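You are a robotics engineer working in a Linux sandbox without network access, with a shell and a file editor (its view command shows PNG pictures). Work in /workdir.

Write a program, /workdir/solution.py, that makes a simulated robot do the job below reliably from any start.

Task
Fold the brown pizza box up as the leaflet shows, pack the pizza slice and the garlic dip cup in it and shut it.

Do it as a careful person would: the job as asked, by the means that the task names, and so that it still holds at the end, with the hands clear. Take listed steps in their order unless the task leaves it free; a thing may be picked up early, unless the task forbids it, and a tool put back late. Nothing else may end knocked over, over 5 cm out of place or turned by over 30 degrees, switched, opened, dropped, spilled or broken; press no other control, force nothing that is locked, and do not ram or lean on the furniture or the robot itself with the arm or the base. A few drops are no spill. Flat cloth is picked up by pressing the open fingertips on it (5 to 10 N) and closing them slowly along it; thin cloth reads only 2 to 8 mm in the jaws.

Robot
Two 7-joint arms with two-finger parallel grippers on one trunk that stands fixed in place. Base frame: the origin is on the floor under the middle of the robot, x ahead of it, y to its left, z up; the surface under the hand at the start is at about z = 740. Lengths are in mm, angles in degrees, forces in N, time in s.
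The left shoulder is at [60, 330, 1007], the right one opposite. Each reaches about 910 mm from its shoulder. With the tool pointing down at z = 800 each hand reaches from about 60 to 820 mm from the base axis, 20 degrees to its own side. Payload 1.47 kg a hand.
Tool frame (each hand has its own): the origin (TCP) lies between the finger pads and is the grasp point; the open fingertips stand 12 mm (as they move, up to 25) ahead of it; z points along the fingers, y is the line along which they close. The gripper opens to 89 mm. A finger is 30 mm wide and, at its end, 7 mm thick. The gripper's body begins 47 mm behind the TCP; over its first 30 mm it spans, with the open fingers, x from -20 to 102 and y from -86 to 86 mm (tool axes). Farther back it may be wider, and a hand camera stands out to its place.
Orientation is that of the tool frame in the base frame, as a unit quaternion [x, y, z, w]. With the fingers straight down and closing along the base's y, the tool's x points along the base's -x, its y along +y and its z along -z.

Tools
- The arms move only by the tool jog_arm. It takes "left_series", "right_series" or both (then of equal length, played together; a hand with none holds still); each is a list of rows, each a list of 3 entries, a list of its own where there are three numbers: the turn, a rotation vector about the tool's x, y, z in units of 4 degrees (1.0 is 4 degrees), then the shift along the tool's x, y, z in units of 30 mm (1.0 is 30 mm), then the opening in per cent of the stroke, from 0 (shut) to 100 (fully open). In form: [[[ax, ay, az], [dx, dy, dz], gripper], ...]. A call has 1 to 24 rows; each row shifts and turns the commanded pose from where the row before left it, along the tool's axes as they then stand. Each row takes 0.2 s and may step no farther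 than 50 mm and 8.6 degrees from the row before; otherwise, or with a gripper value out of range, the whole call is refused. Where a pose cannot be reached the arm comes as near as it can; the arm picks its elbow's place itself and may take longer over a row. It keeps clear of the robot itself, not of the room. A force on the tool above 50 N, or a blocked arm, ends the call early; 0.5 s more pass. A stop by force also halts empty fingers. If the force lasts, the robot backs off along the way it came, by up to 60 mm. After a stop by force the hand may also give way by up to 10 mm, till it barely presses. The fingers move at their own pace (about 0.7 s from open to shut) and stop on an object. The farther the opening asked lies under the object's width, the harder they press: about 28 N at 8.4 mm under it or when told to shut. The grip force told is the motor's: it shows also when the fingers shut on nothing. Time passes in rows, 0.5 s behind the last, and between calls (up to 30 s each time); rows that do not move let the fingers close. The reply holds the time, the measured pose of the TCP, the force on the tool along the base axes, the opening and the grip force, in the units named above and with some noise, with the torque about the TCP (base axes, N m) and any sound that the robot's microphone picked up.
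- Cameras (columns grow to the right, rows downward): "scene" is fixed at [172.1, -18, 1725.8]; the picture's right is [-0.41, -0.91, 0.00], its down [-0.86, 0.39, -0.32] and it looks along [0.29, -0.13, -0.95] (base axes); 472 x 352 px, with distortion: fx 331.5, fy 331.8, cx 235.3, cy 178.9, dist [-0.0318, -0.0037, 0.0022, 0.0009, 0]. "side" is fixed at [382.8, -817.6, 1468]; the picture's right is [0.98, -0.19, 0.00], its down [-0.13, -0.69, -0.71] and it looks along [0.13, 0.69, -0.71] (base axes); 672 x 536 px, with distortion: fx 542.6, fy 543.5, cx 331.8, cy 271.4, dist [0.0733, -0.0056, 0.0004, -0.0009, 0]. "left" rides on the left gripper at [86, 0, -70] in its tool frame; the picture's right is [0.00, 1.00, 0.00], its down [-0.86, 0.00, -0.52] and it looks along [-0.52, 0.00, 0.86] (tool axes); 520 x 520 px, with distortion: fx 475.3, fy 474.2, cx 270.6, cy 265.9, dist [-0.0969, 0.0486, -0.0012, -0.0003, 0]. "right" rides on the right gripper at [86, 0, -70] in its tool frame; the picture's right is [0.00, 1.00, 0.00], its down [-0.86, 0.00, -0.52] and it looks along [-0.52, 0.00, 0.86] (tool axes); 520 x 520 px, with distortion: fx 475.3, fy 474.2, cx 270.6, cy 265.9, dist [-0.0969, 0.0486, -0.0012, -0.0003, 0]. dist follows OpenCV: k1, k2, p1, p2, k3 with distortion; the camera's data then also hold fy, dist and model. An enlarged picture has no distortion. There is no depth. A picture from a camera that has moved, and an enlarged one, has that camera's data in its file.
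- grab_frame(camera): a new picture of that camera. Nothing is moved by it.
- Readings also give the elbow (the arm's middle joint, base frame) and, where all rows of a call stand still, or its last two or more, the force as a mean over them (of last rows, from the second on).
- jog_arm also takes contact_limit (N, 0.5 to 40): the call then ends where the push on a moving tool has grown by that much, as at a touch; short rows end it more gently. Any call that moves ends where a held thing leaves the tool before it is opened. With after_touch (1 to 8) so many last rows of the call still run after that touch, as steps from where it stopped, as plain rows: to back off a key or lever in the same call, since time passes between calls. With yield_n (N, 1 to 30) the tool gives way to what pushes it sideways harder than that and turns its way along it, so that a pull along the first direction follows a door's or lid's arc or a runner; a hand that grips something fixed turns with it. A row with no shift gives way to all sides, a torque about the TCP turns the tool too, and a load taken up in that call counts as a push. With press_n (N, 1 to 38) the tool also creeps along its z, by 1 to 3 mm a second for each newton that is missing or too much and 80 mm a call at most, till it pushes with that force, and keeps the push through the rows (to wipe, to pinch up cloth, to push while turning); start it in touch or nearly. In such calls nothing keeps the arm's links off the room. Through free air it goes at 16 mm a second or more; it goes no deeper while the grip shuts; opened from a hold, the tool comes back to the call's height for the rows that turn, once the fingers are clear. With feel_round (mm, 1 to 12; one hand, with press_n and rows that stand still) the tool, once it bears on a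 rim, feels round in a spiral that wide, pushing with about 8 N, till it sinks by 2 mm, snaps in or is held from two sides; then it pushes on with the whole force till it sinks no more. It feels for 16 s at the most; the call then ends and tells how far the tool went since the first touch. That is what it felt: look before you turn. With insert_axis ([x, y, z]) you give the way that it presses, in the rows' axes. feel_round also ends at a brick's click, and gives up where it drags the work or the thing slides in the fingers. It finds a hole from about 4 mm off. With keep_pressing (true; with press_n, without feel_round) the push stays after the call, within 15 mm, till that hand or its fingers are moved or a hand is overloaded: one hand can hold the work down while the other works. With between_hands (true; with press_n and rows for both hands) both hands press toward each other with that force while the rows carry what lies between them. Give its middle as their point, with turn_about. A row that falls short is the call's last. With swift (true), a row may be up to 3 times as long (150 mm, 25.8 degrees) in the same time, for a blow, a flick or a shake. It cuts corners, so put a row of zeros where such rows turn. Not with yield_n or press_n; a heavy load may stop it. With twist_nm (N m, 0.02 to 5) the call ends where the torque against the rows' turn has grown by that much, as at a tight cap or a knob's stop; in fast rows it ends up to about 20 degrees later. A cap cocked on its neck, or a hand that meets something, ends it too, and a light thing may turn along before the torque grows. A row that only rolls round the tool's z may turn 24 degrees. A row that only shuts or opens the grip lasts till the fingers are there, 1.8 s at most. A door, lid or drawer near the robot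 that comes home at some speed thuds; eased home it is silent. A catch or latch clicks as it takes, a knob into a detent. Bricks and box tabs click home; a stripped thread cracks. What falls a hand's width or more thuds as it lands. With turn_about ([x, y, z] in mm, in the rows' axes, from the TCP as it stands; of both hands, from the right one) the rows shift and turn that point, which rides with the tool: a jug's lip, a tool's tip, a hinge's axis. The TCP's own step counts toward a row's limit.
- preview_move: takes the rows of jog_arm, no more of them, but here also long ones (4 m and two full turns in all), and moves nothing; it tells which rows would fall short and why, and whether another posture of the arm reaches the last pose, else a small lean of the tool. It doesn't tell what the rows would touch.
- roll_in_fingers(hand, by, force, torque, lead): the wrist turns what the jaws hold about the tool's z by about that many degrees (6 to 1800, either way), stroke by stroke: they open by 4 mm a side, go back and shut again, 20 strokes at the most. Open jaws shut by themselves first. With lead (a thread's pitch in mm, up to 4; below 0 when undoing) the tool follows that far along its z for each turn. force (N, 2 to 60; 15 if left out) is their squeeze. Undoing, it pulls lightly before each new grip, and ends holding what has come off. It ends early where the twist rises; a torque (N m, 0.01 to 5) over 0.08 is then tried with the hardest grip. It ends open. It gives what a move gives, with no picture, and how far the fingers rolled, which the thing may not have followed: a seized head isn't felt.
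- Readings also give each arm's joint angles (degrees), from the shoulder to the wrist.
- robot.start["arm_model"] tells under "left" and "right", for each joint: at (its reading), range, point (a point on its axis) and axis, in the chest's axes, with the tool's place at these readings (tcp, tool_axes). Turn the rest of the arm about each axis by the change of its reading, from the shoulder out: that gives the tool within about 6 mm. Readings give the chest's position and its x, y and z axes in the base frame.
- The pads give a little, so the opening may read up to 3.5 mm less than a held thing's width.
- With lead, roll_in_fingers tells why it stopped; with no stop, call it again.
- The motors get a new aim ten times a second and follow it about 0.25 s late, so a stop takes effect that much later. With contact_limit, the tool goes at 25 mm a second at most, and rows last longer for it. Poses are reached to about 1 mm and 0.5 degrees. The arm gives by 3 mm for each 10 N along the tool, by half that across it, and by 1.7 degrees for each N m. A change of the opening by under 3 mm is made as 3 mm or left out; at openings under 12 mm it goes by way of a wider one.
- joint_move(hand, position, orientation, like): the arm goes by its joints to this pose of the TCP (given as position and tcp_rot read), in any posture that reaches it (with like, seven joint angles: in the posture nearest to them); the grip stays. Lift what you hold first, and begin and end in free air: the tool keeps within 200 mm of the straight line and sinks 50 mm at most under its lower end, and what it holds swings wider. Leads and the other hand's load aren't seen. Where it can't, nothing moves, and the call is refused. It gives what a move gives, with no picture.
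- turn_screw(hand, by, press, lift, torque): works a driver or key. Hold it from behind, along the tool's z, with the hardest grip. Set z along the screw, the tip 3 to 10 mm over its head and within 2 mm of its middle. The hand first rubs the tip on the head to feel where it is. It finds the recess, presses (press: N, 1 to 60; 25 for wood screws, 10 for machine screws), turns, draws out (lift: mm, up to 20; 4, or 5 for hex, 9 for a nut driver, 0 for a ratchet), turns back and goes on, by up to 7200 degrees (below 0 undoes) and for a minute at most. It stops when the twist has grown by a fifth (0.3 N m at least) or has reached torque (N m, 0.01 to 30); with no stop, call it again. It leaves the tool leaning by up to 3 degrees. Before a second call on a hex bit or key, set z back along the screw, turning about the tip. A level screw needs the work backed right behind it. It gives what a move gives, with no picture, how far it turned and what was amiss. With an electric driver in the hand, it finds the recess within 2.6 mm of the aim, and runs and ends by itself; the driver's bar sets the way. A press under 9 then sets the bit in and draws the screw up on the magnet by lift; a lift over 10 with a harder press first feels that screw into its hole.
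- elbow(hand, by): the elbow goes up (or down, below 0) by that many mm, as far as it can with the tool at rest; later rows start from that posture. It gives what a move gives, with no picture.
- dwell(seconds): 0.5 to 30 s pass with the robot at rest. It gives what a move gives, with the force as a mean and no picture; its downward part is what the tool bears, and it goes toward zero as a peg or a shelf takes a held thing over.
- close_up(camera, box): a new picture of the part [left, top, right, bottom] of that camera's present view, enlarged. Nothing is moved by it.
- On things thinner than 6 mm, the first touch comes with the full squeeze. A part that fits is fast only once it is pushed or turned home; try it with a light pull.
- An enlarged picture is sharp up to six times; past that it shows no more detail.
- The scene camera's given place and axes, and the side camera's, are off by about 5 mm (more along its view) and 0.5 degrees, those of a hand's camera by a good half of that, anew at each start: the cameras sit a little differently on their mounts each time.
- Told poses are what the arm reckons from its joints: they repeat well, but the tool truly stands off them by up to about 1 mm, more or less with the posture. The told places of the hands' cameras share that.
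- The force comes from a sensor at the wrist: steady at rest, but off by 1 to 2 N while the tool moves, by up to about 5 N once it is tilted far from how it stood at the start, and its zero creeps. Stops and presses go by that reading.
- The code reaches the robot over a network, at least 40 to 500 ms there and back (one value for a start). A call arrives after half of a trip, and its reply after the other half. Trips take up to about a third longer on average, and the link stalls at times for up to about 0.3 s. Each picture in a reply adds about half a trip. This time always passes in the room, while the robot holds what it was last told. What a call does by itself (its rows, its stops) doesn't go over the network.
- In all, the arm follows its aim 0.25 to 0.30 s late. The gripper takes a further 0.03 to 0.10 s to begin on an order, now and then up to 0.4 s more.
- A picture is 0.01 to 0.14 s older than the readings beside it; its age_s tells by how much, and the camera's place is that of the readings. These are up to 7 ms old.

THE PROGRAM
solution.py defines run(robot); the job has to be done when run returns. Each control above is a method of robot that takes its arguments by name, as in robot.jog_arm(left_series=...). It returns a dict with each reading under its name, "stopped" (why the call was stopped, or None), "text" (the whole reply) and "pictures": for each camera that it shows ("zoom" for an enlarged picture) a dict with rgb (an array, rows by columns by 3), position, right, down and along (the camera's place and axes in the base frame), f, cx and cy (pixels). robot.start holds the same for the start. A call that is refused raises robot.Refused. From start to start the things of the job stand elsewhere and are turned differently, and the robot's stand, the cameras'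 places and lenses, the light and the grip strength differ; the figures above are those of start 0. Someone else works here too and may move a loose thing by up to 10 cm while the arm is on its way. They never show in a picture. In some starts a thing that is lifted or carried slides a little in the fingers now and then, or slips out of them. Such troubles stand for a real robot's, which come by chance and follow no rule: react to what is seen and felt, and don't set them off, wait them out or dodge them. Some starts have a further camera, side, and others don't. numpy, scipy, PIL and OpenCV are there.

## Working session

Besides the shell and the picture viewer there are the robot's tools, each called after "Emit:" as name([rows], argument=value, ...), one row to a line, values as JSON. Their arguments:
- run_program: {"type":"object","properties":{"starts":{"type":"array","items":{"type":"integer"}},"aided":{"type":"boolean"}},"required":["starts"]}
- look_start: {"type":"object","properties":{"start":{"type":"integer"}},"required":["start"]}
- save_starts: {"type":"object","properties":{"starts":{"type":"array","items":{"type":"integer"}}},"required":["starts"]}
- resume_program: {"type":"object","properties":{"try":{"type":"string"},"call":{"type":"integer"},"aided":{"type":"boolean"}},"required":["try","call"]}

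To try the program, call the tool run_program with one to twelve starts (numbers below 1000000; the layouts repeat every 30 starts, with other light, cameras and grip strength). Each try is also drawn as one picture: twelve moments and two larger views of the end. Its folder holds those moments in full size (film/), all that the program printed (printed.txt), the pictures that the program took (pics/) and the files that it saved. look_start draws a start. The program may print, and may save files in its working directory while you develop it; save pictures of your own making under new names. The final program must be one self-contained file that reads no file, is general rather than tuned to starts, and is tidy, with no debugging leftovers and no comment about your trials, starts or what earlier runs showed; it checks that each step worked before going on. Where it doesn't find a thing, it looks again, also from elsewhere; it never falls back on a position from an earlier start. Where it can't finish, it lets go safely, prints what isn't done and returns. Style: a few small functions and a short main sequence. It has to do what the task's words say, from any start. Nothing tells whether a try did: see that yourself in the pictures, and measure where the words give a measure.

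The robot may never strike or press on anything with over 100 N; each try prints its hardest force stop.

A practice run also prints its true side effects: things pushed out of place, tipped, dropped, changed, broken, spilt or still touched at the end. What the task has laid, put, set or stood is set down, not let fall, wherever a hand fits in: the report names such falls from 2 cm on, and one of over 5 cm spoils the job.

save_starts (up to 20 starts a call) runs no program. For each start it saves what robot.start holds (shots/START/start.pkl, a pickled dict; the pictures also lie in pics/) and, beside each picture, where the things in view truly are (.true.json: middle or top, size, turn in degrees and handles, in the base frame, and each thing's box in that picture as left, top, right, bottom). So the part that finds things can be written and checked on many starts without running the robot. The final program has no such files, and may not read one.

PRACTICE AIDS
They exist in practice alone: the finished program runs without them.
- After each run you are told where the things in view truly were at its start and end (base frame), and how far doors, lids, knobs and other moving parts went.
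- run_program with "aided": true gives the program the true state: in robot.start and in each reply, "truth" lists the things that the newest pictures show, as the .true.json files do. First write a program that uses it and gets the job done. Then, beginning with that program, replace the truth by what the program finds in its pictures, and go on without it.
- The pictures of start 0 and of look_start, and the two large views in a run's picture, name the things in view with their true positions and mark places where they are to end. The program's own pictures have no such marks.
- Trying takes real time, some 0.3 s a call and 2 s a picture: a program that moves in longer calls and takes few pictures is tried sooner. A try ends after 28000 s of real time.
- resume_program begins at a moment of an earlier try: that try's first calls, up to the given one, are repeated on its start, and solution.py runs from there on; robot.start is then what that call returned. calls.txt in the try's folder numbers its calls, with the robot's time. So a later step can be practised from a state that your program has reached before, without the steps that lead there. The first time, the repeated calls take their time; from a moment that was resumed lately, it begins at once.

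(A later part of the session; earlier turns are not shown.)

```bash
cd /workdir; cat src/a_geometry.py src/c_rig.py
```

```text
"""Fold a flat pizza box as its leaflet shows, pack the slice and the dip cup, and shut it.

Lengths are in mm, angles in degrees, forces in N. Unless said otherwise, places are in the box
frame: its origin is on the table under the middle of the base, X points to the far side wall,
Y to the front wall and Z up.
"""
import re
from collections import namedtuple
from contextlib import suppress

import cv2
import numpy as np
from numpy.linalg import inv, norm
from scipy.optimize import least_squares
from scipy.spatial.transform import Rotation

X, Y, Z = np.eye(3)
HANDS = ("left", "right")
TABLE = 740.0  # height of the table in the base frame
STROKE = 88.8  # full opening of a gripper
CARD = 2.6  # thickness of the card
WALL = 48.5  # height of a wall, from crease to crease

# The far half of each panel of the flat blank; the near half is its mirror image.
PANELS = {
    "base": [(0, -91.5), (86.5, -91.5), (86.5, 91.5), (0, 91.5)],
    "sides": [(86.5, -89), (135, -89), (135, 89), (86.5, 89)],
    "front ears": [(90, 89), (133, 89), (133, 128.5), (123, 148.5), (90, 148.5)],
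    "back ears": [(90, -89), (90, -143), (123, -143), (133.5, -123), (133.5, -89)],
    "front wall": [(0, 91.5), (87.5, 91.5), (87.5, 141), (0, 141)],
    "inner wall": [(0, 141), (84, 141), (81, 193), (65, 193), (63, 196), (33, 196), (31, 193), (0, 193)],
    "slots": [(29.5, 83), (29.5, 88), (66, 88), (66, 83)],  # holes in the base, for the tabs
    "lid": [(0, -91.5), (0, -313), (83, -313), (83, -140), (86.5, -140), (86.5, -91.5)],
    "wings": [(83, -145), (83, -306), (123, -290), (123, -190), (114, -172), (106, -160), (97, -150.5)],
    "flap": [(0, -313), (0, -353), (66, -353), (78, -313)],
}


class Trouble(Exception):
    """A step did not work out."""


# ---------------------------------------------------------------- geometry

def vec(*parts):
    return np.array(parts, float)


def cos_sin(angle):
    return np.cos(np.radians(angle)), np.sin(np.radians(angle))


def turn(axis, angle):
    return Rotation.from_rotvec(np.radians(angle) * np.asarray(axis) / norm(axis)).as_matrix()


def pose(place, axes=np.eye(3)):
    return np.vstack([np.c_[axes, place], [0, 0, 0, 1]])


def on_table(x, y, yaw):
    return pose([x, y, TABLE], turn(Z, yaw))


def apply(frame, points):
    return np.asarray(points, float) @ frame[:3, :3].T + frame[:3, 3]


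def rotvec(frame):
    return Rotation.from_matrix(frame[:3, :3]).as_rotvec(degrees=True)


def glide(start, end, step, swing):
    """Poses from start to end, at most step mm and swing degrees apart."""
    shift, spin = end[:3, 3] - start[:3, 3], rotvec(inv(start) @ end)
    count = max(1, int(np.ceil(max(norm(shift) / step, norm(spin) / swing) - 1e-6)))
    return [pose(start[:3, 3] + t * shift,
                 start[:3, :3] @ Rotation.from_rotvec(t * spin, degrees=True).as_matrix())
            for t in np.arange(1, count + 1) / count]


def facing(side, lean):
    """Tool axes: fingers down, camera toward side, the hand leaning away from that side."""
    c, s = cos_sin(lean)
    x, z = side * c + Z * s, side * s - Z * c
    return np.c_[x, np.cross(z, x), z]


def fingertip(axes, width, side=None, corner=0):
    """In tool axes: the pad's end on the finger toward side (else midway), at a corner (-1, 0, 1)."""
    ahead = np.interp(width / STROKE, [0, .12, .25, .5, .75, 1], [24.3, 25, 25.2, 23.7, 19.4, 12.5])
    return vec(15 * corner, 0 if side is None else np.sign(axes[:, 1] @ side) * width / 2, ahead)


def finger(place, axes, width, side=None, corner=0):
    """A waypoint (pose, opening) that puts that fingertip at place."""
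    return pose(np.asarray(place) - axes @ fingertip(axes, width, side, corner), axes), width


def covers(panels, points):
    """Which of the points lie on the named panels of the flat blank."""
    shapes = [np.float32(PANELS[name]) for name in panels]
    return np.array([any(cv2.pointPolygonTest(shape, (abs(x), y), False) >= 0 for shape in shapes)
                     for x, y in points[:, :2].tolist()])


def outline(flat):
    """Points round the flat panels, their outward normals, and which lie at a raised panel's foot."""
    points, normals, holes = [], [], []
    for name in flat:
        for start, end in zip(np.array(PANELS[name]), np.roll(PANELS[name], -1, 0)):
            length = norm(end - start)
            way = np.r_[end - start, 0] / length
            for along in np.arange(1.5, length - 1.4, .5 if length < 6 else 3):
                points.append(np.r_[start, 0] + along * way)
                normals.append(np.cross(way, Z))
                holes.append(name == "slots")
    points, normals = (np.vstack([v, np.multiply(v, [-1, 1, 1])]) for v in (points, normals))
    holes = np.tile(holes, 2)
    keep = holes | ~covers(flat, points + 4 * normals)
    foot = ~holes & covers(set(PANELS) - set(flat), points + normals)
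    return (points + normals * foot[:, None] * CARD / 2)[keep], normals[keep], foot[keep]


# ---------------------------------------------------------------- the robot

INWARD = {"left": -Y, "right": Y}
CAMERA = vec(86, 0, -70)  # in the tool frame; it looks straight down when the hand leans by LEVEL
LEVEL = 31
FINGERTIPS = vec(-15, 0, 24)  # in the tool frame: the corners that bear on the card
OVER_TRAY = vec(0, 20, 300)  # from here a camera sees the whole tray


class Rig:
    """The robot, and what it knows of the box. A waypoint is a pose and an opening."""

    def __init__(self, robot):
        self.robot, self.reading = robot, dict(robot.start)
        self.box, self.flat = on_table(*IDEAL, 0), set(PANELS)
        self.fix, self.gain = {hand: np.zeros(6) for hand in HANDS}, {}  # of the hand cameras
        self.aim = {hand: (self.measured(hand), min(self.width(hand), STROKE)) for hand in HANDS}
        self.holding, self.load = (), 0 * Z  # which hand pins the card, and where; the force on it
        self.pinned = False  # whether the box was seen since that hand came down
        self.heard = ""

    def call(self, control, **arguments):
        try:
            reply = getattr(self.robot, control)(**arguments)
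        except self.robot.Refused as refusal:
            raise Trouble(f"{control} was refused: {refusal}") from None
        self.reading.update(reply)
        self.heard += "".join(line for line in reply["text"].splitlines() if line.startswith("heard"))
        self.note(control, reply)  #D
        return reply

    def lying(self):
        """The panels that lie on the table: once the back wall is folded, the lid does so only if pinned."""
        if "lid" in self.flat or self.holding:
            return self.flat | {"lid"}
        return self.flat - {"wings", "flap"}

    def measured(self, hand):
        return pose(self.reading[hand + "_position"],
                    Rotation.from_quat(self.reading[hand + "_tcp_rot"]).as_matrix())

    def point(self, hand, tip):
        """Where a point of the tool is."""
        return apply(inv(self.box) @ self.measured(hand), tip)

    def force(self, hand):
        return self.reading[hand + "_wrist_force"] @ self.box[:3, :3]

    def width(self, hand):
        return self.reading[hand + "_grip_width"]

    def gripping(self, hand):
        return self.reading[hand + "_grip_force"] > .6

    def here(self, hand, shift=(0, 0, 0), width=None):
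        """The waypoint that the hand was last sent to, shifted or with another opening."""
        frame, opening = self.aim[hand]
        return pose(shift) @ inv(self.box) @ frame, opening if width is None else width

    def move(self, ways, step=40, swing=8, loaded=False, stops=6, **options):
        """Take each hand through its waypoints. Returns whether a touch ended the move."""
        legs = {hand: [self.aim[hand]] for hand in ways}
        for hand, way in ways.items():
            for frame, width in way:
                start, opening = legs[hand][-1]
                poses = glide(start, self.box @ frame, step, swing)
                legs[hand] += zip(poses, np.linspace(opening, width, len(poses) + 1)[1:])
        rows = max(map(len, legs.values()))
        for row in range(1, rows, 24):
            stopped, done = self.jog({hand: (leg + leg[-1:] * rows)[row:min(row + 24, rows)]
                                      for hand, leg in legs.items()}, **options)
            if not stopped:
                continue
            if "as much as was asked" in stopped:
                return True
            if stops and self.holding and self.holding[0] in stopped and self.holding[0] not in ways:
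                print("   JOLT")  #D
                self.settle(self.holding[0])  # a jolt of the card has made the pinning hand give way
                self.bear()
            elif not stops or "left the tool" not in stopped or (loaded and not all(map(self.gripping, ways))):
                raise Trouble(stopped)
            rest = {hand: [(inv(self.box) @ frame, width) for frame, width in leg[row + done - 1:] or leg[-1:]]
                    for hand, leg in legs.items()}
            return self.move(rest, step, swing, loaded, stops - 1, **options)
        return False

    def jog(self, parts, **options):
        """Play one row for each waypoint, given in the base frame; returns why and in which row it stopped."""
        reply = self.call("jog_arm", **options, **{
            hand + "_series": series(self.aim[hand][0], part) for hand, part in parts.items()})
        stopped = reply["stopped"]
        row = re.search(r"row (\d+)", stopped or "")
        done = int(row[1]) if row else 24
        for hand, part in parts.items():
            frame, width = part[:done][-1]
            short = "out of reach" in reply["text"] and norm((self.measured(hand) - frame)[:3, 3]) > 8
            self.aim[hand] = (self.measured(hand) if stopped or short or "press_n" in options else frame), width
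            if short:
                raise Trouble(f"the {hand} arm does not reach")
        return stopped, done

    def go(self, hand, *way, **options):
        return self.move({hand: way}, **options)

    def ease(self, hand, *way, limit=20, **options):
        """A move in touch with the card, which must not meet much resistance."""
        if self.go(hand, *way, contact_limit=limit, **options):
            self.show("RESIST", hand)  #D
            raise Trouble(f"something resists the {hand} hand")

    def nudge(self, hand, shift, **options):
        return self.go(hand, self.here(hand, shift), **options)

    def grip(self, hand, width):
        self.go(hand, *[self.here(hand, width=width)] * 4)

    def wait(self, seconds):
        self.call("dwell", seconds=seconds)

    def settle(self, hand):
        """In free air the hand is where it was sent: reckon on from there."""
        self.aim[hand] = self.measured(hand), self.aim[hand][1]

    def picture(self, hand):
        data = self.call("grab_frame", camera=hand)["pictures"][hand]
        self.settle(hand)
        if hand not in self.gain:
            self.gain[hand] = white_balance(Picture(data, self.fix[hand]))
            print("gain", hand, self.gain[hand] * 100)  #D
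        return Picture(data, self.fix[hand], self.gain[hand])

    def give(self, hand, tip):
        """How far a point of the tool yields to a force (3 x 3, mm per N): joints, then wrist."""
        model, chain, levers = self.robot.start["arm_model"][hand], np.eye(4), []
        tool = self.measured(hand)
        point = apply(tool, tip) - self.reading["chest position"]
        for place, axis, angle, start in zip(model["point"], model["axis"],
                                             self.reading[hand + "_joint angles"], model["at"]):
            levers.append(np.cross(chain[:3, :3] @ axis, point - apply(chain, place)))
            axes = turn(axis, angle - start)
            chain = chain @ pose(place - axes @ place, axes)
        levers, offset = np.array(levers), tool[:3, :3] @ tip
        joints = levers.T @ np.diag([.3, .9, 1.6, 1, 0, 1.8, 3.2]) @ levers * 1e-6
        wrist = (.127 * np.eye(3) + .116 * np.outer(tool[:3, 2], tool[:3, 2])
                 + 19e-6 * (offset @ offset * np.eye(3) - np.outer(offset, offset)))
        return self.box[:3, :3].T @ (joints + wrist) @ self.box[:3, :3]

    def push(self, hand, tip, shift, force):
        """Shift a point of the tool while bringing the force on it to force."""
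        self.nudge(hand, shift - self.give(hand, tip) @ (force - self.force(hand)), step=3)

    def bear(self):
        """Bring the force on the pinning hand to its load, and keep it there."""
        hand = self.holding[0]
        give = self.give(hand, FINGERTIPS)
        force = self.load * min(1, 29 / norm(give @ self.load))  # an arm that yields farther counts as blocked
        axis = give @ force / norm(give @ force)  # the way in which the arm yields to that force
        for _ in range(3):
            shift = give @ (self.force(hand) - force)
            self.go(hand, *[self.here(hand, shift - axis * (shift @ axis))] * 5, step=3, press_n=force @ axis,
                    insert_axis=(-axis @ self.here(hand)[0][:3, :3]).tolist(), keep_pressing=True)
            self.show("hold", hand)  #D
            if norm(self.force(hand) - force) < 3:
                break


def series(start, waypoints):
    """Rows for jog_arm."""
    rows = []
    for frame, width in waypoints:
        step, start = inv(start) @ frame, frame
        rows.append([(rotvec(step) / 4).tolist(), (step[:3, 3] / 30).tolist(),
                     float(np.clip(100 * width / STROKE, 0, 100))])
    return rows


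def view(eye, side, lean=LEVEL):
    """The waypoint that puts a hand's camera at eye."""
    axes = facing(side, lean)
    return pose(eye - axes @ CAMERA, axes), STROKE


# ---------------------------------------------------------------- finding and placing the box

POSTURE = {"left": [25, 0, -30, 80, 30, 100, -90], "right": [60, -5, -60, 70, 20, 105, -90]}


def go_high(rig, hand, x=500, y=0):
    """Take a hand straight up, then by its joints to a lookout, in the arm's usual posture."""
    frame, _ = view(vec(x, y + (200 if hand == "left" else -330), TABLE + 600), INWARD[hand])
    with suppress(Trouble):  # as high as the wrist allows
        rig.nudge(hand, Z * max(0, TABLE + 380 - rig.aim[hand][0][2, 3]))
    with suppress(Trouble):  # else it goes there straight
        rig.call("joint_move", hand=hand, position=frame[:3, 3].tolist(), like=POSTURE[hand],
                 orientation=Rotation.from_matrix(frame[:3, :3]).as_quat().tolist())
        rig.aim[hand] = frame, rig.aim[hand][1]
    rig.go(hand, *[(inv(rig.box) @ frame, STROKE)] * 4)


def survey(rig):
    """Look over the table from high up and find the box; returns the pictures."""
    let_go(rig, *rig.holding[:1])
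    pictures = []
    for x, y in ((500, 0), (420, 90), (540, -50)):
        for hand in HANDS:
            go_high(rig, hand, x, y)
        pictures += [rig.picture(hand) for hand in HANDS]
        box = find_box(table_map(pictures, "brown"), rig.flat | {"lid"})
        if box is not None:
            box, support = fit_box(pictures, box, rig.lying(), (16, 8, 5))
            if support > 10:
                rig.box = box
                rig.state(f"survey {support:.0f}")  #D
                return pictures
    raise Trouble("the box is not to be seen")


def locate(rig, hand, eye, side=None, lean=LEVEL):
    """Look down from eye and correct the box frame; returns the picture."""
    if rig.reading[hand + "_joint angles"][5] < 0:  # the wrist has flipped over
        print("   flipped", hand)  #D
        go_high(rig, hand)
    for shift in (0 * Z, 50 * Z):
        rig.go(hand, view(eye + shift, INWARD[hand] if side is None else side, lean))
        picture = rig.picture(hand)
        support = 0
        if rig.pinned:
            box, support = fit_box([picture], rig.box, rig.lying(), doubt=(3, 3, .5))
        if support <= 6:
            box, support = fit_box([picture], rig.box, rig.lying(), (16, 8, 4, 2))
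        if support > 6:
            rig.box, rig.pinned = box, bool(rig.holding)
        rig.state(f"{'locate' if support > 6 else 'MISSED'} {support:.0f}")  #D
        if support > 6 or rig.pinned:
            return picture
    raise Trouble("the box is not where it was")


def calibrate(rig):
    """Work out how the hand cameras sit, from views of the flat blank with the hands turned."""
    pictures = []
    for left, right in ((view(vec(0, 110, 300), -Y), view(vec(0, -240, 300), Y)),
                        (view(vec(110, 120, 270), X, 8), view(vec(110, -230, 270), X, 8)),
                        (view(vec(0, 190, 250), -Y, 55), view(vec(0, -300, 250), Y, 55))):
        rig.move({"left": [left], "right": [right]})
        pictures += [rig.picture(hand) for hand in HANDS]
    box, support = fit_box(pictures, rig.box, rig.flat, (12, 6, 3, 2), fixes=list(rig.fix.values()))
    if support < 150:
        for fix in rig.fix.values():
            fix[:] = 0
        raise Trouble("the blank is not where it was")
    rig.box = box
    rig.state(f"calib {support:.0f} {rig.fix}")  #D


def touch_down(rig, hand, y, width, lean):
    """Set both fingertips on the card, on the box's middle line."""
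    axes = facing(INWARD[hand], lean)
    rig.go(hand, finger([0, y, 130], axes, width, None, -1), finger([0, y, 80], axes, width, None, -1))
    rig.ease(hand, finger([0, y, 10], axes, width, None, -1), limit=5)
    if not rig.nudge(hand, -18 * Z, step=3, contact_limit=3):
        raise Trouble("no card under the fingers")


def press(rig, ways, **options):
    """Bear down lightly with both hands, which must lean alike, through their waypoints."""
    rig.move(ways, press_n=9, insert_axis=(-rig.aim["left"][0][2, :3]).tolist(), **options)


def let_go(rig, *hands):
    """Take hands off the card without dragging it along."""
    rig.holding, rig.pinned = (), False
    for hand in hands:
        rig.nudge(hand, rig.give(hand, FINGERTIPS) @ rig.force(hand) + 2 * Z, step=3)
        rig.nudge(hand, 70 * Z, step=8)
        rig.settle(hand)
        rig.nudge(hand, 40 * Z)


def make_room(rig):
    """Slide the box under the fingertips of both hands to where they can work on it."""
    spots = {"right": -260, "left": 125 if "front wall" in rig.flat else 35}  # far apart, to turn it
    for attempt in range(7):
        odd = table_map(survey(rig), "odd")
        shift = inv(rig.box) @ best_place(odd, rig.box, rig.flat)
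        if norm(shift[:3, 3]) < 16 + 4 * attempt and norm(rotvec(shift)) < 5 + attempt:
            return
        travel = max(norm(apply(shift, y * Y) - y * Y) for y in spots.values())
        share = min(1.25, 180 / travel)  # the card lags behind the fingers
        shift = pose(share * shift[:3, 3], turn(Z, share * rotvec(shift)[2]))
        locate(rig, "right", vec(0, -220, 330))
        for hand, y in spots.items():
            touch_down(rig, hand, y, 50, 40)
        press(rig, {hand: [rig.here(hand)] * 3 for hand in HANDS})
        rig.show("press")  #D
        press(rig, {hand: [(shift @ rig.here(hand)[0], 50)] for hand in HANDS}, step=8.5, swing=2.5)
        rig.show("slid")  #D
        rig.box = rig.box @ shift
        let_go(rig, *HANDS)
        rig.state("slid", "right")  #D
    raise Trouble("the box does not slide")


def hold(rig, hand, y, force, width=44, lean=45):
    """Have a hand pin the card to the table, till that force acts on it; sideways it braces the card."""
    if rig.holding != (hand, y):
        release(rig)
        touch_down(rig, hand, y, width, lean)
    rig.holding, rig.load = (hand, y), force
    rig.bear()


def release(rig):
    """Let go of the card and draw both hands back to their own ends of it."""
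    let_go(rig, *rig.holding[:1])
    rig.move({"left": [view(vec(0, 130, 300), -Y)], "right": [view(vec(0, -330, 330), Y)]})
```

```bash
cd /workdir; cat src/b_vision.py src/d_fold.py
```

```text
# ---------------------------------------------------------------- seeing

TABLE_RGB = (105, 111, 120)  # the table's colour, to which each camera is balanced
BROWN, BLUE = .36, .14  # log(red / blue): card is above the first, the table under the second
RED = -.12  # log(green / other colours) is under this on the pepperoni
ODD = .18  # colours farther apart than this belong to different things
IDEAL = (450, -115)  # the place of the box, in the base frame, that suits the arms best
CELL = 4.0  # of the table's map, which is laid out in the base frame
MAP = np.stack(np.meshgrid(np.arange(120, 900, CELL), np.arange(-760, 560, CELL), [TABLE],
                           indexing="ij"), -1)[:, :, 0]
FOOD_MAP = cv2.resize(MAP, None, fx=2, fy=2) + 23 * Z  # finer, at the height of the food's tops


class Picture:
    """A camera frame without its lens distortion; fix is the error of the camera's mount."""

    def __init__(self, data, fix, gain=1):
        self.lens = np.array([[data["f"], 0, data["cx"]],
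                              [0, data.get("fy", data["f"]), data["cy"]], [0, 0, 1]])
        self.told = pose(data["position"], np.c_[data["right"], data["down"], data["along"]])
        self.fix = fix
        rgb = cv2.undistort(np.float32(data["rgb"]), self.lens, np.float32(data.get("dist", [0] * 5)))
        self.rgb = rgb = (cv2.GaussianBlur(rgb, (0, 0), .8) + 4) * np.float32(gain)
        dark = cv2.morphologyEx(np.uint8((rgb.max(2) < 45) & (np.ptp(rgb, 2) < 14)), cv2.MORPH_OPEN, np.ones((9, 9)))
        rgb[cv2.dilate(dark, np.ones((13, 13))) > 0] = np.nan  # the fingers and the picture's rim
        self.brown = np.log(rgb[..., 0] / rgb[..., 2])
        self.green = np.log(rgb[..., 1] / np.sqrt(rgb[..., 0] * rgb[..., 2]))
        table = (self.brown > -.5) & (self.brown < .05) & (abs(self.green) < .12)
        brown, green, light = (layer - (np.median(layer[table]) if table.any() else 0)
                               for layer in (self.brown, self.green, np.log(rgb.mean(2))))
        self.odd = np.hypot(brown, green)  # how far a colour is from the table's
        self.thing = self.odd + np.maximum(0, light - .1) / 2  # counting glare too

    def camera(self):
        return self.told @ pose(self.fix[:3], Rotation.from_rotvec(self.fix[3:], degrees=True).as_matrix())

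    def rays(self, points):
        """Directions, in the camera's axes, in which points of the base frame are seen."""
        seen = apply(inv(self.camera()), points)
        return seen / np.maximum(seen[..., 2:], 1e-3)

    def land(self, rays, height):
        """The points of the base frame at which rays come down to a height."""
        camera = self.camera()
        rays = rays @ camera[:3, :3].T
        return camera[:3, 3] + rays * ((height - camera[2, 3]) / rays[:, 2])[:, None]

    def at(self, points, layer="brown"):
        """A colour measure at a grid of points of the base frame; NaN where nothing is seen."""
        pixels = np.float32(self.rays(points) @ self.lens.T)
        return cv2.remap(getattr(self, layer), pixels[..., 0], pixels[..., 1], cv2.INTER_LINEAR,
                         borderValue=np.nan)


def white_balance(picture):
    """The gains that give the table, the bluest large thing in a view from high up, its usual colour."""
    middle = MAP[40:160, 60:270]
    brown = picture.at(middle)
    table = abs(brown - np.nanpercentile(brown, 12)) < .12
    return TABLE_RGB / np.median(picture.at(middle, "rgb")[table], 0)


def find_edges(picture, box, flat, reach):
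    """Where card meets table within reach of the outline: rays, outline points and normals."""
    points, normals, foot = outline(flat)
    eye = apply(inv(box), picture.camera()[:3, 3])
    outside = ((eye - points) * normals).sum(1)
    rim = foot & (outside < 0) & (points[:, 1] > -85) & ("slots" not in flat)
    points[:, 2] = np.where(rim, WALL + CARD, np.where(outside > 0, 0, CARD))
    steps = np.arange(-reach - 2.5, reach + 2.6, .25)
    profile = picture.at(apply(box, points[:, None] + steps[:, None] * normals[:, None]))
    mean = np.lib.stride_tricks.sliding_window_view(profile, 10, 1).mean(2)
    inner, outer = mean[:, :-11], mean[:, 11:]
    contrast = np.where((inner > BROWN) & (outer < BROWN - .1), inner - outer, 0)
    best = contrast.argmax(1)
    good = (contrast.max(1) > .3) & (best > 0) & (best < contrast.shape[1] - 1)
    good &= ~foot | rim | (outside > .15 * eye[2])
    found = points + steps[10 + best, None] * normals
    return picture.rays(apply(box, found[good])), points[good], normals[good]


def fit_box(pictures, box, flat, reaches=(10, 4, 2), doubt=(20, 20, 5), fixes=()):
    """Lay the outline on the pictures; the mount errors named in fixes are worked out with it.

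    doubt is how far off the given box frame may be: along X, along Y and about Z.
    Returns the box frame, and how many edge points fix it in its least certain direction.
    """
    start = box

    def gaps(guess):
        for fix, value in zip(fixes, guess[3:].reshape(-1, 6)):
            fix[:] = value
        back = inv(start @ pose([*guess[:2], 0], turn(Z, guess[2])))
        return np.concatenate([((apply(back, picture.land(rays, TABLE + points[:, 2])) - points) * normals).sum(1)
                               for picture, (rays, points, normals) in zip(pictures, edges)])

    def misfit(guess):
        gap = gaps(guess)
        return np.r_[gap / (1 + (4 * gap / reach) ** 2) ** .25 / 2, guess / spread]

    spread = np.r_[doubt, np.tile([2, 2, 2, .2, .2, .2], len(fixes))]
    guess = np.concatenate([np.zeros(3), *fixes])
    for reach in reaches:
        edges = [find_edges(picture, box, flat, reach) for picture in pictures]
        guess = least_squares(misfit, guess, x_scale=spread).x
        box = start @ pose([*guess[:2], 0], turn(Z, guess[2]))
    agree = np.vstack([normals for _, _, normals in edges])[abs(gaps(guess)) < 1.5, :2]
    return box, np.linalg.eigvalsh(agree.T @ agree)[0]


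def table_map(pictures, layer):
    """A colour measure over the table; where pictures differ, the one that sees the table counts."""
    return np.fmin.reduce([picture.at(MAP, layer) for picture in pictures])


def stencil(flat, yaw, grow=0):
    """The flat panels as a mask in map cells, with the box's origin in its middle."""
    mask = np.zeros((201, 201), np.uint8)
    for name in flat:
        for mirror in (1, -1):
            shape = np.multiply(PANELS[name], [mirror, 1]) @ turn(Z, yaw)[:2, :2].T
            cv2.fillPoly(mask, [np.int32(np.round(shape[:, ::-1] / CELL)) + 100], 1)
    return cv2.dilate(mask, disc(2 * grow + 1))


def find_box(brown, flat):
    """The box frame that best explains the table's map, or None."""
    card = np.float32(brown > BROWN) - np.float32(brown < BLUE)
    best, box = .9, None
    for yaw in range(-60, 61, 2):
        inside = stencil(flat, yaw)
        ring = stencil(flat, yaw, 6) - inside
        score = cv2.filter2D(card, -1, np.float32(inside / inside.sum() - ring / ring.sum()),
                             borderType=cv2.BORDER_CONSTANT)
        if score.max() > best:
            best, box = score.max(), on_table(*MAP.reshape(-1, 3)[score.argmax(), :2], yaw)
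    return box


def best_place(odd, box, flat):
    """A box frame that both arms reach well, on the table and clear of the things on it."""
    blue = np.uint8(odd < ODD)
    _, labels, stats, _ = cv2.connectedComponentsWithStats(cv2.morphologyEx(blue, cv2.MORPH_OPEN, np.ones((7, 7))))
    hull = cv2.convexHull(cv2.findNonZero(np.uint8(labels == 1 + stats[1:, cv2.CC_STAT_AREA].argmax())))
    table = cv2.fillConvexPoly(np.zeros_like(blue), hull, 1)
    local = apply(inv(box), MAP)
    own = cv2.remap(stencil(flat, 0, 3 if "slots" in flat else 8), np.float32(local[..., 1] / CELL + 100),
                    np.float32(local[..., 0] / CELL + 100), cv2.INTER_NEAREST)
    free = np.uint8(blue | own | np.isnan(odd) | (1 - table))
    free = cv2.morphologyEx(free, cv2.MORPH_CLOSE, np.ones((3, 3)))
    room = CELL * np.minimum(cv2.distanceTransform(free, cv2.DIST_L2, 5),
                             cv2.distanceTransform(table, cv2.DIST_L2, 5) + 5)
    cv2.imwrite(f"map_{len(flat)}.png", np.uint8(np.clip(np.hstack([np.nan_to_num(odd) * 300, room * 4]), 0, 255))[::-1])  #D
    ground = np.vstack([outline(flat)[0][::3], [(x, y, 0) for x in (-60, 0, 60) for y in range(-300, 90, 30)]])
    places = np.array([(x, y) for x in range(380, 541, 10) for y in range(-300, 1, 10)])
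    choices = []
    for yaw in (-10, -5, 0, 5, 10):
        cells = np.int32((places[:, None] + (ground @ turn(Z, yaw).T)[:, :2] - MAP[0, 0, :2]) / CELL + .5)
        clear = np.minimum(room[cells[..., 0], cells[..., 1]].min(1), 44)
        score = clear - abs(places - IDEAL) @ [.1, .05] - .6 * abs(yaw)
        choices.append((score.max(), *places[score.argmax()], yaw))
    print("place", max(choices))  #D
    return on_table(*max(choices)[1:])


def disc(diameter):
    return cv2.getStructuringElement(cv2.MORPH_ELLIPSE, (diameter,) * 2)


def patches(mask):
    """Each connected part of a mask over FOOD_MAP: its cells, its frame with x along it, and its sides."""
    count, labels = cv2.connectedComponents(mask)
    for cells in (labels == label for label in range(1, count)):
        middle, sides, yaw = cv2.minAreaRect(np.float32(FOOD_MAP[cells][:, :2]))
        yield cells, on_table(*middle, yaw + 90 * (sides[1] > sides[0])), sorted(sides)


def find_slice(picture, box):
    """The frame under the slice, known by its rounds of pepperoni, or None."""
    rounds = cv2.morphologyEx(np.uint8(picture.at(FOOD_MAP, "green") < RED), cv2.MORPH_OPEN, disc(5))
    for _, frame, (width, length) in patches(cv2.dilate(rounds, disc(11))):
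        if 44 < width < 66 and 82 < length < 115:
            return frame
    return None


def find_cup(picture, box):
    """The frame under the cup, a round patch of its size on the table or in the tray, or None."""
    local, thing = apply(inv(box), FOOD_MAP)[..., :2], picture.at(FOOD_MAP, "thing")
    pale, beside = picture.at(FOOD_MAP) < BROWN, (abs(local - (0, -110)) > (90, 207)).any(2)
    mask = np.where(abs(local).max(2) < 84, pale, beside & (thing > ODD))
    mask = cv2.morphologyEx(np.uint8(mask), cv2.MORPH_CLOSE, np.ones((3, 3)))
    for core, frame, (width, length) in patches(cv2.erode(mask, disc(15))):  # cores, so that neighbours part
        near, far = (cv2.dilate(np.uint8(core), disc(diameter)) > 0 for diameter in (21, 31))
        whole, alone = np.isnan(thing[near]).mean() < .06, mask[far & ~near].mean() < .4
        if 10 < width and length < 45 and pale[core].mean() > .8 and whole and alone:
            return frame
    return None

# ---------------------------------------------------------------- folding

GRIP, BRACE = 16, 6  # how hard a pad is pressed on an edge, and how hard the other hand bears against that


def upward(angle):
    """The way along a panel of the front that is raised by angle."""
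    return vec(0, *cos_sin(angle))


def shows_card(rig, picture, points):
    """The share of a grid of points at which a picture shows card."""
    return (picture.at(apply(rig.box, points)) > BROWN).mean()


def check_pinch(rig, hand, layers):
    if abs(rig.width(hand) - 3.2 * layers) > 1.6 + layers:
        raise Trouble("the front wall is not between the fingers")


def standing(rig, picture, hinge, out, length):
    """The angle of a raised panel, seen from its inner side: where its edge begins to hide the table."""
    angles = np.arange(30, 126)
    c, s = (part[:, None, None] for part in cos_sin(angles))
    edge = hinge + np.arange(-20, 21, 5)[:, None] * np.cross(out, Z)
    edge = edge + length * (c * out + s * Z) + CARD / 2 * (s * out + (1 - c) * Z)
    hidden = (picture.at(apply(rig.box, edge)) > BROWN - .1).mean(1) > .5
    return int(angles[hidden.argmax()])


def lift(rig, hand, hinge, out, length, axes, top):
    """Raise a flat panel by the grip of a pad pressed against its edge; it springs part way back."""
    tip = fingertip(axes, STROKE, out, -1)
    gap = 24 if length == WALL else 44  # as near the pin as the hands fit: a push far off it turns the card
    closer = (rig.holding[1] - gap - hinge[1]) * abs(out[0]) * Y

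    def beside(height, shift=closer):
        return finger(hinge + shift + (length + 6) * out + height * Z, axes, STROKE, out, -1)

    rig.go(hand, beside(90), beside(35))
    rig.ease(hand, beside(6), limit=4)
    zero = rig.force(hand)
    rig.nudge(hand, -9 * Z, step=2, contact_limit=2)
    ground = rig.point(hand, tip)[2]
    rig.nudge(hand, -7 * out - Z, step=3)
    for _ in range(5):
        if (rig.force(hand) - zero) @ out > GRIP - 1 or (rig.point(hand, tip) - hinge) @ out < length - 8:
            break
        rig.push(hand, tip, -out, zero + GRIP * out + 2 * Z)
    print(f" lift z0={ground:.1f} at={(rig.point(hand, tip) - hinge) @ out - length:.1f} F0={zero} F={rig.force(hand) - zero}")  #D
    for _ in range(10):
        angle = np.degrees(np.arcsin(np.clip((rig.point(hand, tip)[2] - ground) / length, 0, 1)))
        gripped = (rig.force(hand) - zero) @ out > 2
        if angle > top or not gripped:
            break
        (c0, s0), (c, s) = cos_sin(angle), cos_sin(angle + 8)
        bend = min(240, 18 * (angle + 8)) / length
        rig.push(hand, tip, length * ((c - c0) * out + (s - s0) * Z),
                 zero + (GRIP * c + bend * s) * out + (GRIP * s - bend * c) * Z)
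        print(f"  z={rig.point(hand, tip)[2] - ground:.1f} F={rig.force(hand) - zero} {_angles(rig)}")  #D
    rig.go(hand, beside(max(8, rig.point(hand, tip)[2] - 5)), beside(10, 0 * Y), beside(ground + 2, 0 * Y), step=5)
    rig.settle(hand)
    rig.state("released")  #D
    return gripped


def raise_edge(rig, hand, hinge, out, length, axes, top, flat=True):
    """Lift a flat panel, feel for its edge again and swing it up steeply; the pad cannot slide on it."""
    if not any(lift(rig, hand, hinge, out, length, axes, top) for _ in range(1 + flat)) and flat:
        raise Trouble("the panel's edge slips off the finger")
    rig.nudge(hand, -22 * out, step=3, contact_limit=2.5)
    rig.show("edge", hand)  #D
    c0, s0 = cos_sin(14)
    rig.ease(hand, *[rig.here(hand, (length * (c - c0) - 1.5) * out + length * (s - s0) * Z)
                     for c, s in map(cos_sin, range(14, 69, 6))], step=6, limit=25)
    rig.show("hook", hand)  #D


def crease(rig, hinge, out, length, axes, eye, bend, wanted, width=STROKE):
    """Fold a flat panel over with the right hand, so far that it springs back to the wanted angle."""
    radius, axes = length - 8, turn(np.cross(out, Z), -2) @ axes

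    def behind(angle, above=0):
        c, s = cos_sin(angle)
        reach, height = ((length * c, length * s - 9) if angle <= 90
                         else (radius * c, radius * s + CARD / 2 * (1 - c)))
        return finger(hinge + (reach + CARD / 2 * s - 2) * out + (height + above) * Z, axes, width, out, -1)

    for attempt in range(4):
        angle = standing(rig, locate(rig, "right", eye), hinge, out, length)
        print("   standing", angle)  #D
        if angle >= wanted:
            return
        if attempt == 3:
            raise Trouble("the panel does not stay up")
        if angle > 60:
            bend += 5
            rig.go("right", behind(35, 70), behind(35))
        else:
            raise_edge(rig, "right", hinge, out, length, axes, 30)
        rig.ease("right", *map(behind, range(75, min(bend, 136), 8)), step=6, limit=25)
        for angle in np.linspace(min(bend, 135), bend, 6)[1:]:
            rig.go("right", *[behind(angle)] * 2, step=3)
            rig.show(f" {angle:.0f}", "right")  #D
            if norm(rig.force("right")) > 24:
                break
        rig.wait(4)
        rig.show("bent", "right")  #D
        rig.go("right", *map(behind, np.linspace(bend - 15, 60, 6)), step=12)
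        rig.nudge("right", 10 * out + 50 * Z)


def fold_side(rig, sx):
    hold(rig, "left", 35, 32 * Z - BRACE * sx * X, width=36, lean=42)
    rig.flat -= {"sides", "front ears", "back ears"}
    crease(rig, vec(86.5 * sx, -25, 0), sx * X, WALL, facing(Y, 42), vec(0, -150, 300), 162, 80)


def fold_ear(rig, sx, sy):
    """Sweep an ear round with one finger while the other backs the side wall."""
    hand, holder, bend = ("left", "right", 146) if sy > 0 else ("right", "left", 152)
    corner, inward, axes = vec(86.5 * sx, 88.5 * sy, 0), -sx * X, facing(INWARD[hand], 25)
    eye = vec(0, 120, 300) if sy > 0 else vec(0, -170, 300)

    def behind(angle, height=36, radius=35):
        c, s = cos_sin(angle)
        across = radius * s - CARD / 2 * c - 5 * np.clip((100 - angle) / 20, 0, 1)
        width = np.interp(angle, [0, 70, 100, bend], [30, 60, 60, 35 * cos_sin(bend)[1] + CARD])
        return finger(corner + across * inward + (radius * c + CARD / 2 * s) * sy * Y + height * Z,
                      axes, width, inward, 1)

    hold(rig, holder, -60 if sy > 0 else 15, 34 * Z)
    locate(rig, hand, eye)
    rig.go(hand, behind(-65, 110, 45), behind(-65, 36, 45))
    rig.ease(hand, *map(behind, np.linspace(-50, bend, 20)), step=7)
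    rig.wait(3)
    rig.show("ear", hand)  #D
    rig.go(hand, *map(behind, np.linspace(bend - 15, 70, 5)), behind(70, 90), step=12)
    outside = [[corner - out * inward + along * sy * Y + 30 * Z for out in (2, 8, 14)] for along in (20, 30, 40)]
    if shows_card(rig, locate(rig, hand, eye), outside) > .25:
        raise Trouble("the ear still stands out")


def on_inner_wall(wall, fold, reach):
    """A point on the inner wall's outer face; fold is the sum of the two creases at the wall's top."""
    return (vec(-12, 91.5, CARD / 2) + WALL * upward(wall) + 6 * upward(wall + np.clip(fold - 24, fold / 3, 96))
            + reach * upward(wall + fold) + CARD / 2 * upward(wall + fold - 90))


def pinched(wall, tilt, radius=WALL + 6, width=0):
    """The waypoint that holds the inner wall by its root, radius from the front wall's foot."""
    root = vec(-12, 91.5, CARD / 2) + radius * upward(wall)
    return finger(root + 7 * upward(90 + tilt), turn(X, tilt) @ facing(X, 20), width, None, -1)


def raise_front_wall(rig):
    """Lift the end of the front strip, pinch it and carry the wall up against the ears."""
    eye = vec(70, 130, 280)
    hold(rig, "right", -60, 34 * Z - BRACE * Y)
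    locate(rig, "left", eye, X, 16)
    rig.flat -= {"inner wall"}
    raise_edge(rig, "left", vec(-12, 143, 0), Y, 50, turn(X, -2) @ facing(X, 20), 46, "front wall" in rig.flat)
    rig.ease("left", pinched(24, -20, 64, 16), pinched(2, -20, 49, 16), step=4, limit=25)
    rig.show("hooked", "left")  #D
    rig.go("left", *[pinched(2, -20, 54)] * 4)
    rig.show("pinched", "left")  #D
    check_pinch(rig, "left", 1)
    rig.flat -= {"front wall"}
    radius = crease_wall_top(rig)
    check_pinch(rig, "left", 1)
    rig.ease("left", *[pinched(wall, 20, radius - wall / 45) for wall in range(42, 91, 6)], step=6, limit=25)
    rig.wait(3)
    rig.show("up", "left")  #D
    rig.go("left", *[pinched(wall, 10, radius - 3) for wall in (75, 60)], step=5)
    rig.grip("left", 50)
    rig.go("left", finger([-12, 125, 125], facing(X, 20), 50), view(eye, X, 16))
    rig.state("creased")  #D
    if shows_card(rig, rig.picture("left"), [[(x, y, 0) for x in range(-60, 61, 20)] for y in (175, 185)]) > .5:
        raise Trouble("the front wall does not stay up")


def crease_wall_top(rig):
    """Tilt the pinched inner wall in while pushing along the front wall: that bends the outer of the two
    creases between them. Returns how far the pinched root then is from the front wall's foot."""
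    radius = WALL + 6
    for wall, tilt, force in ((8, -20, 8), (12, -15, 16), (14, -5, 22), (16, 5, 25), (18, 15, 27), (20, 25, 29),
                              (22, 30, 30), (26, 30, 30), (32, 30, 30), (36, 25, 0)):
        lag = rig.give("left", FINGERTIPS) @ upward(wall) * force
        rig.go("left", *[(pose(-lag) @ pinched(wall, tilt, radius)[0], 0)] * 3, step=4, swing=4)
        root = rig.point("left", FINGERTIPS) - 7 * upward(90 + tilt)
        radius = max(WALL - 12, (root - 91.5 * Y) @ upward(wall))
        rig.show(f"{wall} {radius:.1f}", "left")  #D
    return radius


def roll_front_wall(rig):
    """Straddle the wall, roll the inner wall over the ears and press its tabs into the slots."""
    axes, tilt = facing(X, 20), 12

    def rolling(wall, fold):
        place = on_inner_wall(wall, fold, np.interp(fold, [100, 125, 160], [30, 38, 44]))
        lean = np.interp(wall + fold, [160, 190, 248], [-32, -15, tilt])
        gap, across, out = vec(0, 93.3, 0) + WALL * upward(wall) - place, upward(lean), upward(wall - 90)
        width = max(gap @ across, gap @ out / (across @ out), 42 * (wall < 70))
        return finger(place, turn(X, lean) @ axes, width, -Y, -1)

    hold(rig, "right", -60, 34 * Z)
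    locate(rig, "left", vec(70, 55, 300), X, 16)
    rig.go("left", finger([-14, 150, 110], turn(X, -32) @ axes, 42, -Y, -1), rolling(40, 45))
    rig.heard = ""
    for wall, fold in ((56, 70), (63, 94), (75, 83), (87, 72), (87, 90),
                       (87, 105), (87, 120), (88, 132), (88, 145), (89, 158)):
        rig.ease("left", rolling(wall, fold), step=4, limit=25)
        rig.show(f"{wall} {fold}", "left")  #D
    across, span = upward(tilt), rig.here("left")[1]
    for _ in range(6):
        width = rig.here("left")[1] - 4
        closed = max(width + 2, rig.width("left") - 4)
        rig.go("left", *[rig.here("left", across * (span - closed) / 2, width)] * 3)
        rig.show(f"w{width:.0f}", "left")  #D
        span = closed
    rig.grip("left", 35)
    rig.show("open", "left")  #D
    rig.nudge("left", 60 * Z)
    above = [finger([-14, 88.5, z], facing(X, 10), 0, None, -1) for z in (70, 70, 70, 58)]
    rig.go("left", *above)
    rig.nudge("left", -12 * Z, step=2, contact_limit=3)
    for _ in range(4):
        rig.show("top", "left")  #D
        if rig.heard.count("click") >= 2:
            break
        rig.nudge("left", -2.5 * Z)
        rig.wait(1)
    rig.nudge("left", 80 * Z)
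    if "click" not in rig.heard:
        raise Trouble("the tabs do not click in")
    rig.flat -= {"slots"}


def raise_back_wall(rig):
    """Swing the tray up by its front wall, which folds the back wall on to the ears, and lay it down again."""
    def by_front_wall(angle, width=0, above=0):
        swing = pose([0, -91.5, CARD], turn(X, angle)) @ pose([0, 91.5, -CARD / 2])
        return swing @ finger([-14, 88.5, 24 + above], facing(X, 15), width, None, -1)[0], width

    release(rig)
    locate(rig, "left", OVER_TRAY)
    rig.move({"left": [view(vec(0, 330, 330), -Y)], "right": [by_front_wall(0, 36, 150)]})
    rig.go("right", by_front_wall(0, 36, 45))
    rig.ease("right", by_front_wall(0, 36), limit=6)
    rig.grip("right", 0)
    rig.show("pinch", "right")  #D
    check_pinch(rig, "right", 3)
    rig.flat -= {"lid"}
    rig.ease("right", *map(by_front_wall, range(5, 91, 5)), step=9, limit=15)
    rig.wait(4)
    rig.show("upright", "right")  #D
    rig.state("up", "left")  #D
    check_pinch(rig, "right", 3)
    rig.go("right", *map(by_front_wall, range(85, -1, -5)), step=16)
    rig.grip("right", 36)
    rig.go("right", by_front_wall(0, 36, 150))


def pin_lid(rig, out):
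    """Press the slanting lid down on the table, braced toward out; the tray tips up meanwhile."""
    if not rig.holding:
        release(rig)
        locate(rig, "left", OVER_TRAY)
    hold(rig, "left", -178, 32 * Z - BRACE * out, width=36, lean=42)


def fold_wing(rig, sx):
    pin_lid(rig, sx * X)
    rig.flat -= {"wings"}
    crease(rig, vec(83 * sx, -240, 0), sx * X, 40, facing(Y, 42), vec(0, -310, 300), 165, 88)


def fold_flap(rig):
    pin_lid(rig, -Y)
    crease(rig, vec(-30, -312, 0), -Y, 41, facing(X, 20), vec(0, -310, 300), 115, 58, width=30)
    rig.flat -= {"flap"}
    release(rig)
```

View /workdir/runs/099_start208/film.png

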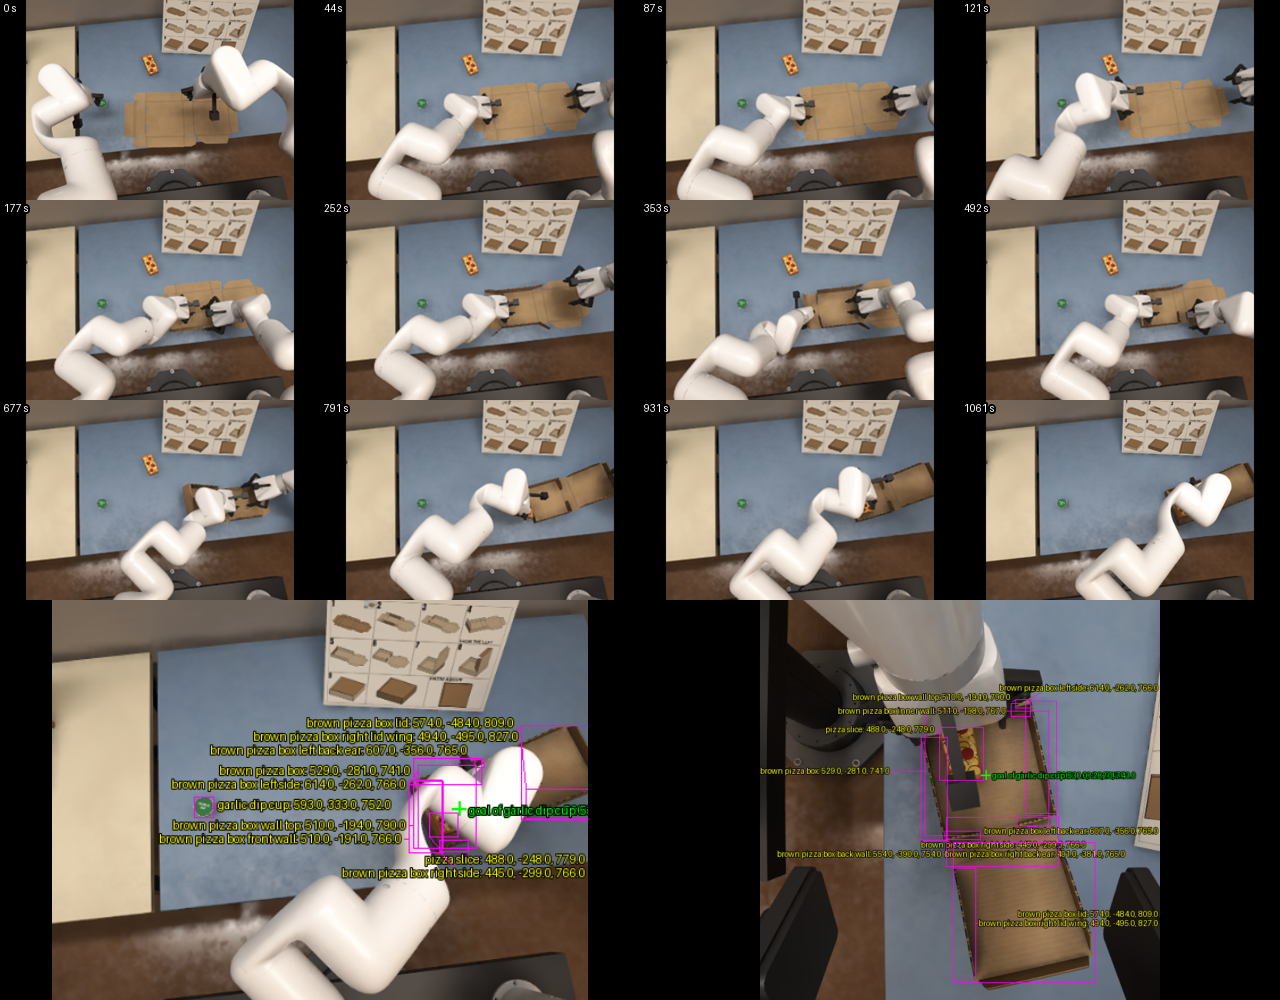

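```bash
cd /workdir; awk '{print}' runs/099_start208/calls.txt | head -3; grep -n "" runs/099_start208/calls.txt | awk -F: '{ $1=""; print }' | awk '$0 ~ / (6[89][0-9]|7[0-9][0-9]|80[0-9])\.[0-9] ?s/' | cut -c1-200 | head -120; ls runs/099_start208/pics | grep png | tail -50
```

```text
1 1.6 s jog_arm
2 7.5 s joint_move
3 9.2 s jog_arm
 320 680.0 s jog_arm
 321 681.5 s jog_arm
 322 683.0 s jog_arm
 323 684.5 s jog_arm
 324 689.3 s dwell
 325 691.8 s jog_arm
 326 693.0 s jog_arm
 327 694.9 s jog_arm
 328 695.2 s grab_frame
 329 697.8 s jog_arm
 330 698.9 s jog_arm
 331 699.2 s grab_frame
 332 703.4 s jog_arm
 333 705.4 s jog_arm
 334 707.2 s jog_arm
 335 708.8 s jog_arm
 336 710.5 s jog_arm
 337 711.5 s jog_arm
 338 713.0 s jog_arm
 339 714.5 s jog_arm
 340 715.8 s jog_arm
 341 717.0 s jog_arm
 342 720.1 s jog_arm
 343 722.2 s jog_arm
 344 725.1 s jog_arm
 345 728.1 s jog_arm
 346 729.6 s jog_arm
 347 730.9 s jog_arm
 348 732.1 s jog_arm
 349 733.4 s jog_arm
 350 734.7 s jog_arm
 351 739.6 s dwell
 352 741.6 s jog_arm
 353 742.9 s jog_arm
 354 746.3 s jog_arm
 355 746.7 s grab_frame
 356 750.5 s jog_arm
 357 751.8 s jog_arm
 358 754.9 s jog_arm
 359 756.7 s jog_arm
 360 760.2 s jog_arm
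 361 762.6 s jog_arm
 362 762.9 s grab_frame
 363 766.3 s jog_arm
 364 768.1 s joint_move
 365 769.8 s jog_arm
 366 770.1 s grab_frame
 367 774.2 s jog_arm
 368 774.6 s grab_frame
 369 777.4 s jog_arm
 370 777.7 s grab_frame
 371 782.3 s jog_arm
 372 784.2 s jog_arm
 373 785.5 s dwell
 374 791.3 s jog_arm
 375 793.6 s jog_arm
 376 795.4 s jog_arm
 377 796.8 s jog_arm
 378 798.6 s jog_arm
 379 800.7 s jog_arm
 380 802.4 s jog_arm
 381 802.8 s grab_frame
 382 804.5 s jog_arm
 383 804.9 s grab_frame
 384 806.9 s jog_arm
 385 808.0 s jog_arm
312_left.png
321_right.png
347_right.png
351_right.png
376_right.png
379_right.png
404_right.png
412_left.png
416_left.png
418_left.png
420_left.png
432_left.png
434_left.png
445_left.png
446_right.png
448_left.png
453_left.png
457_left.png
459_left.png
461_left.png
480_left.png
481_right.png
483_left.png
485_left.png
487_left.png
489_left.png
501_left.png
502_right.png
505_left.png
507_left.png
509_left.png
511_left.png
523_left.png
524_right.png
526_left.png
528_left.png
530_left.png
532_left.png
545_left.png
546_right.png
548_left.png
550_left.png
552_left.png
554_left.png
567_left.png
568_right.png
570_left.png
572_left.png
574_left.png
576_left.png
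```

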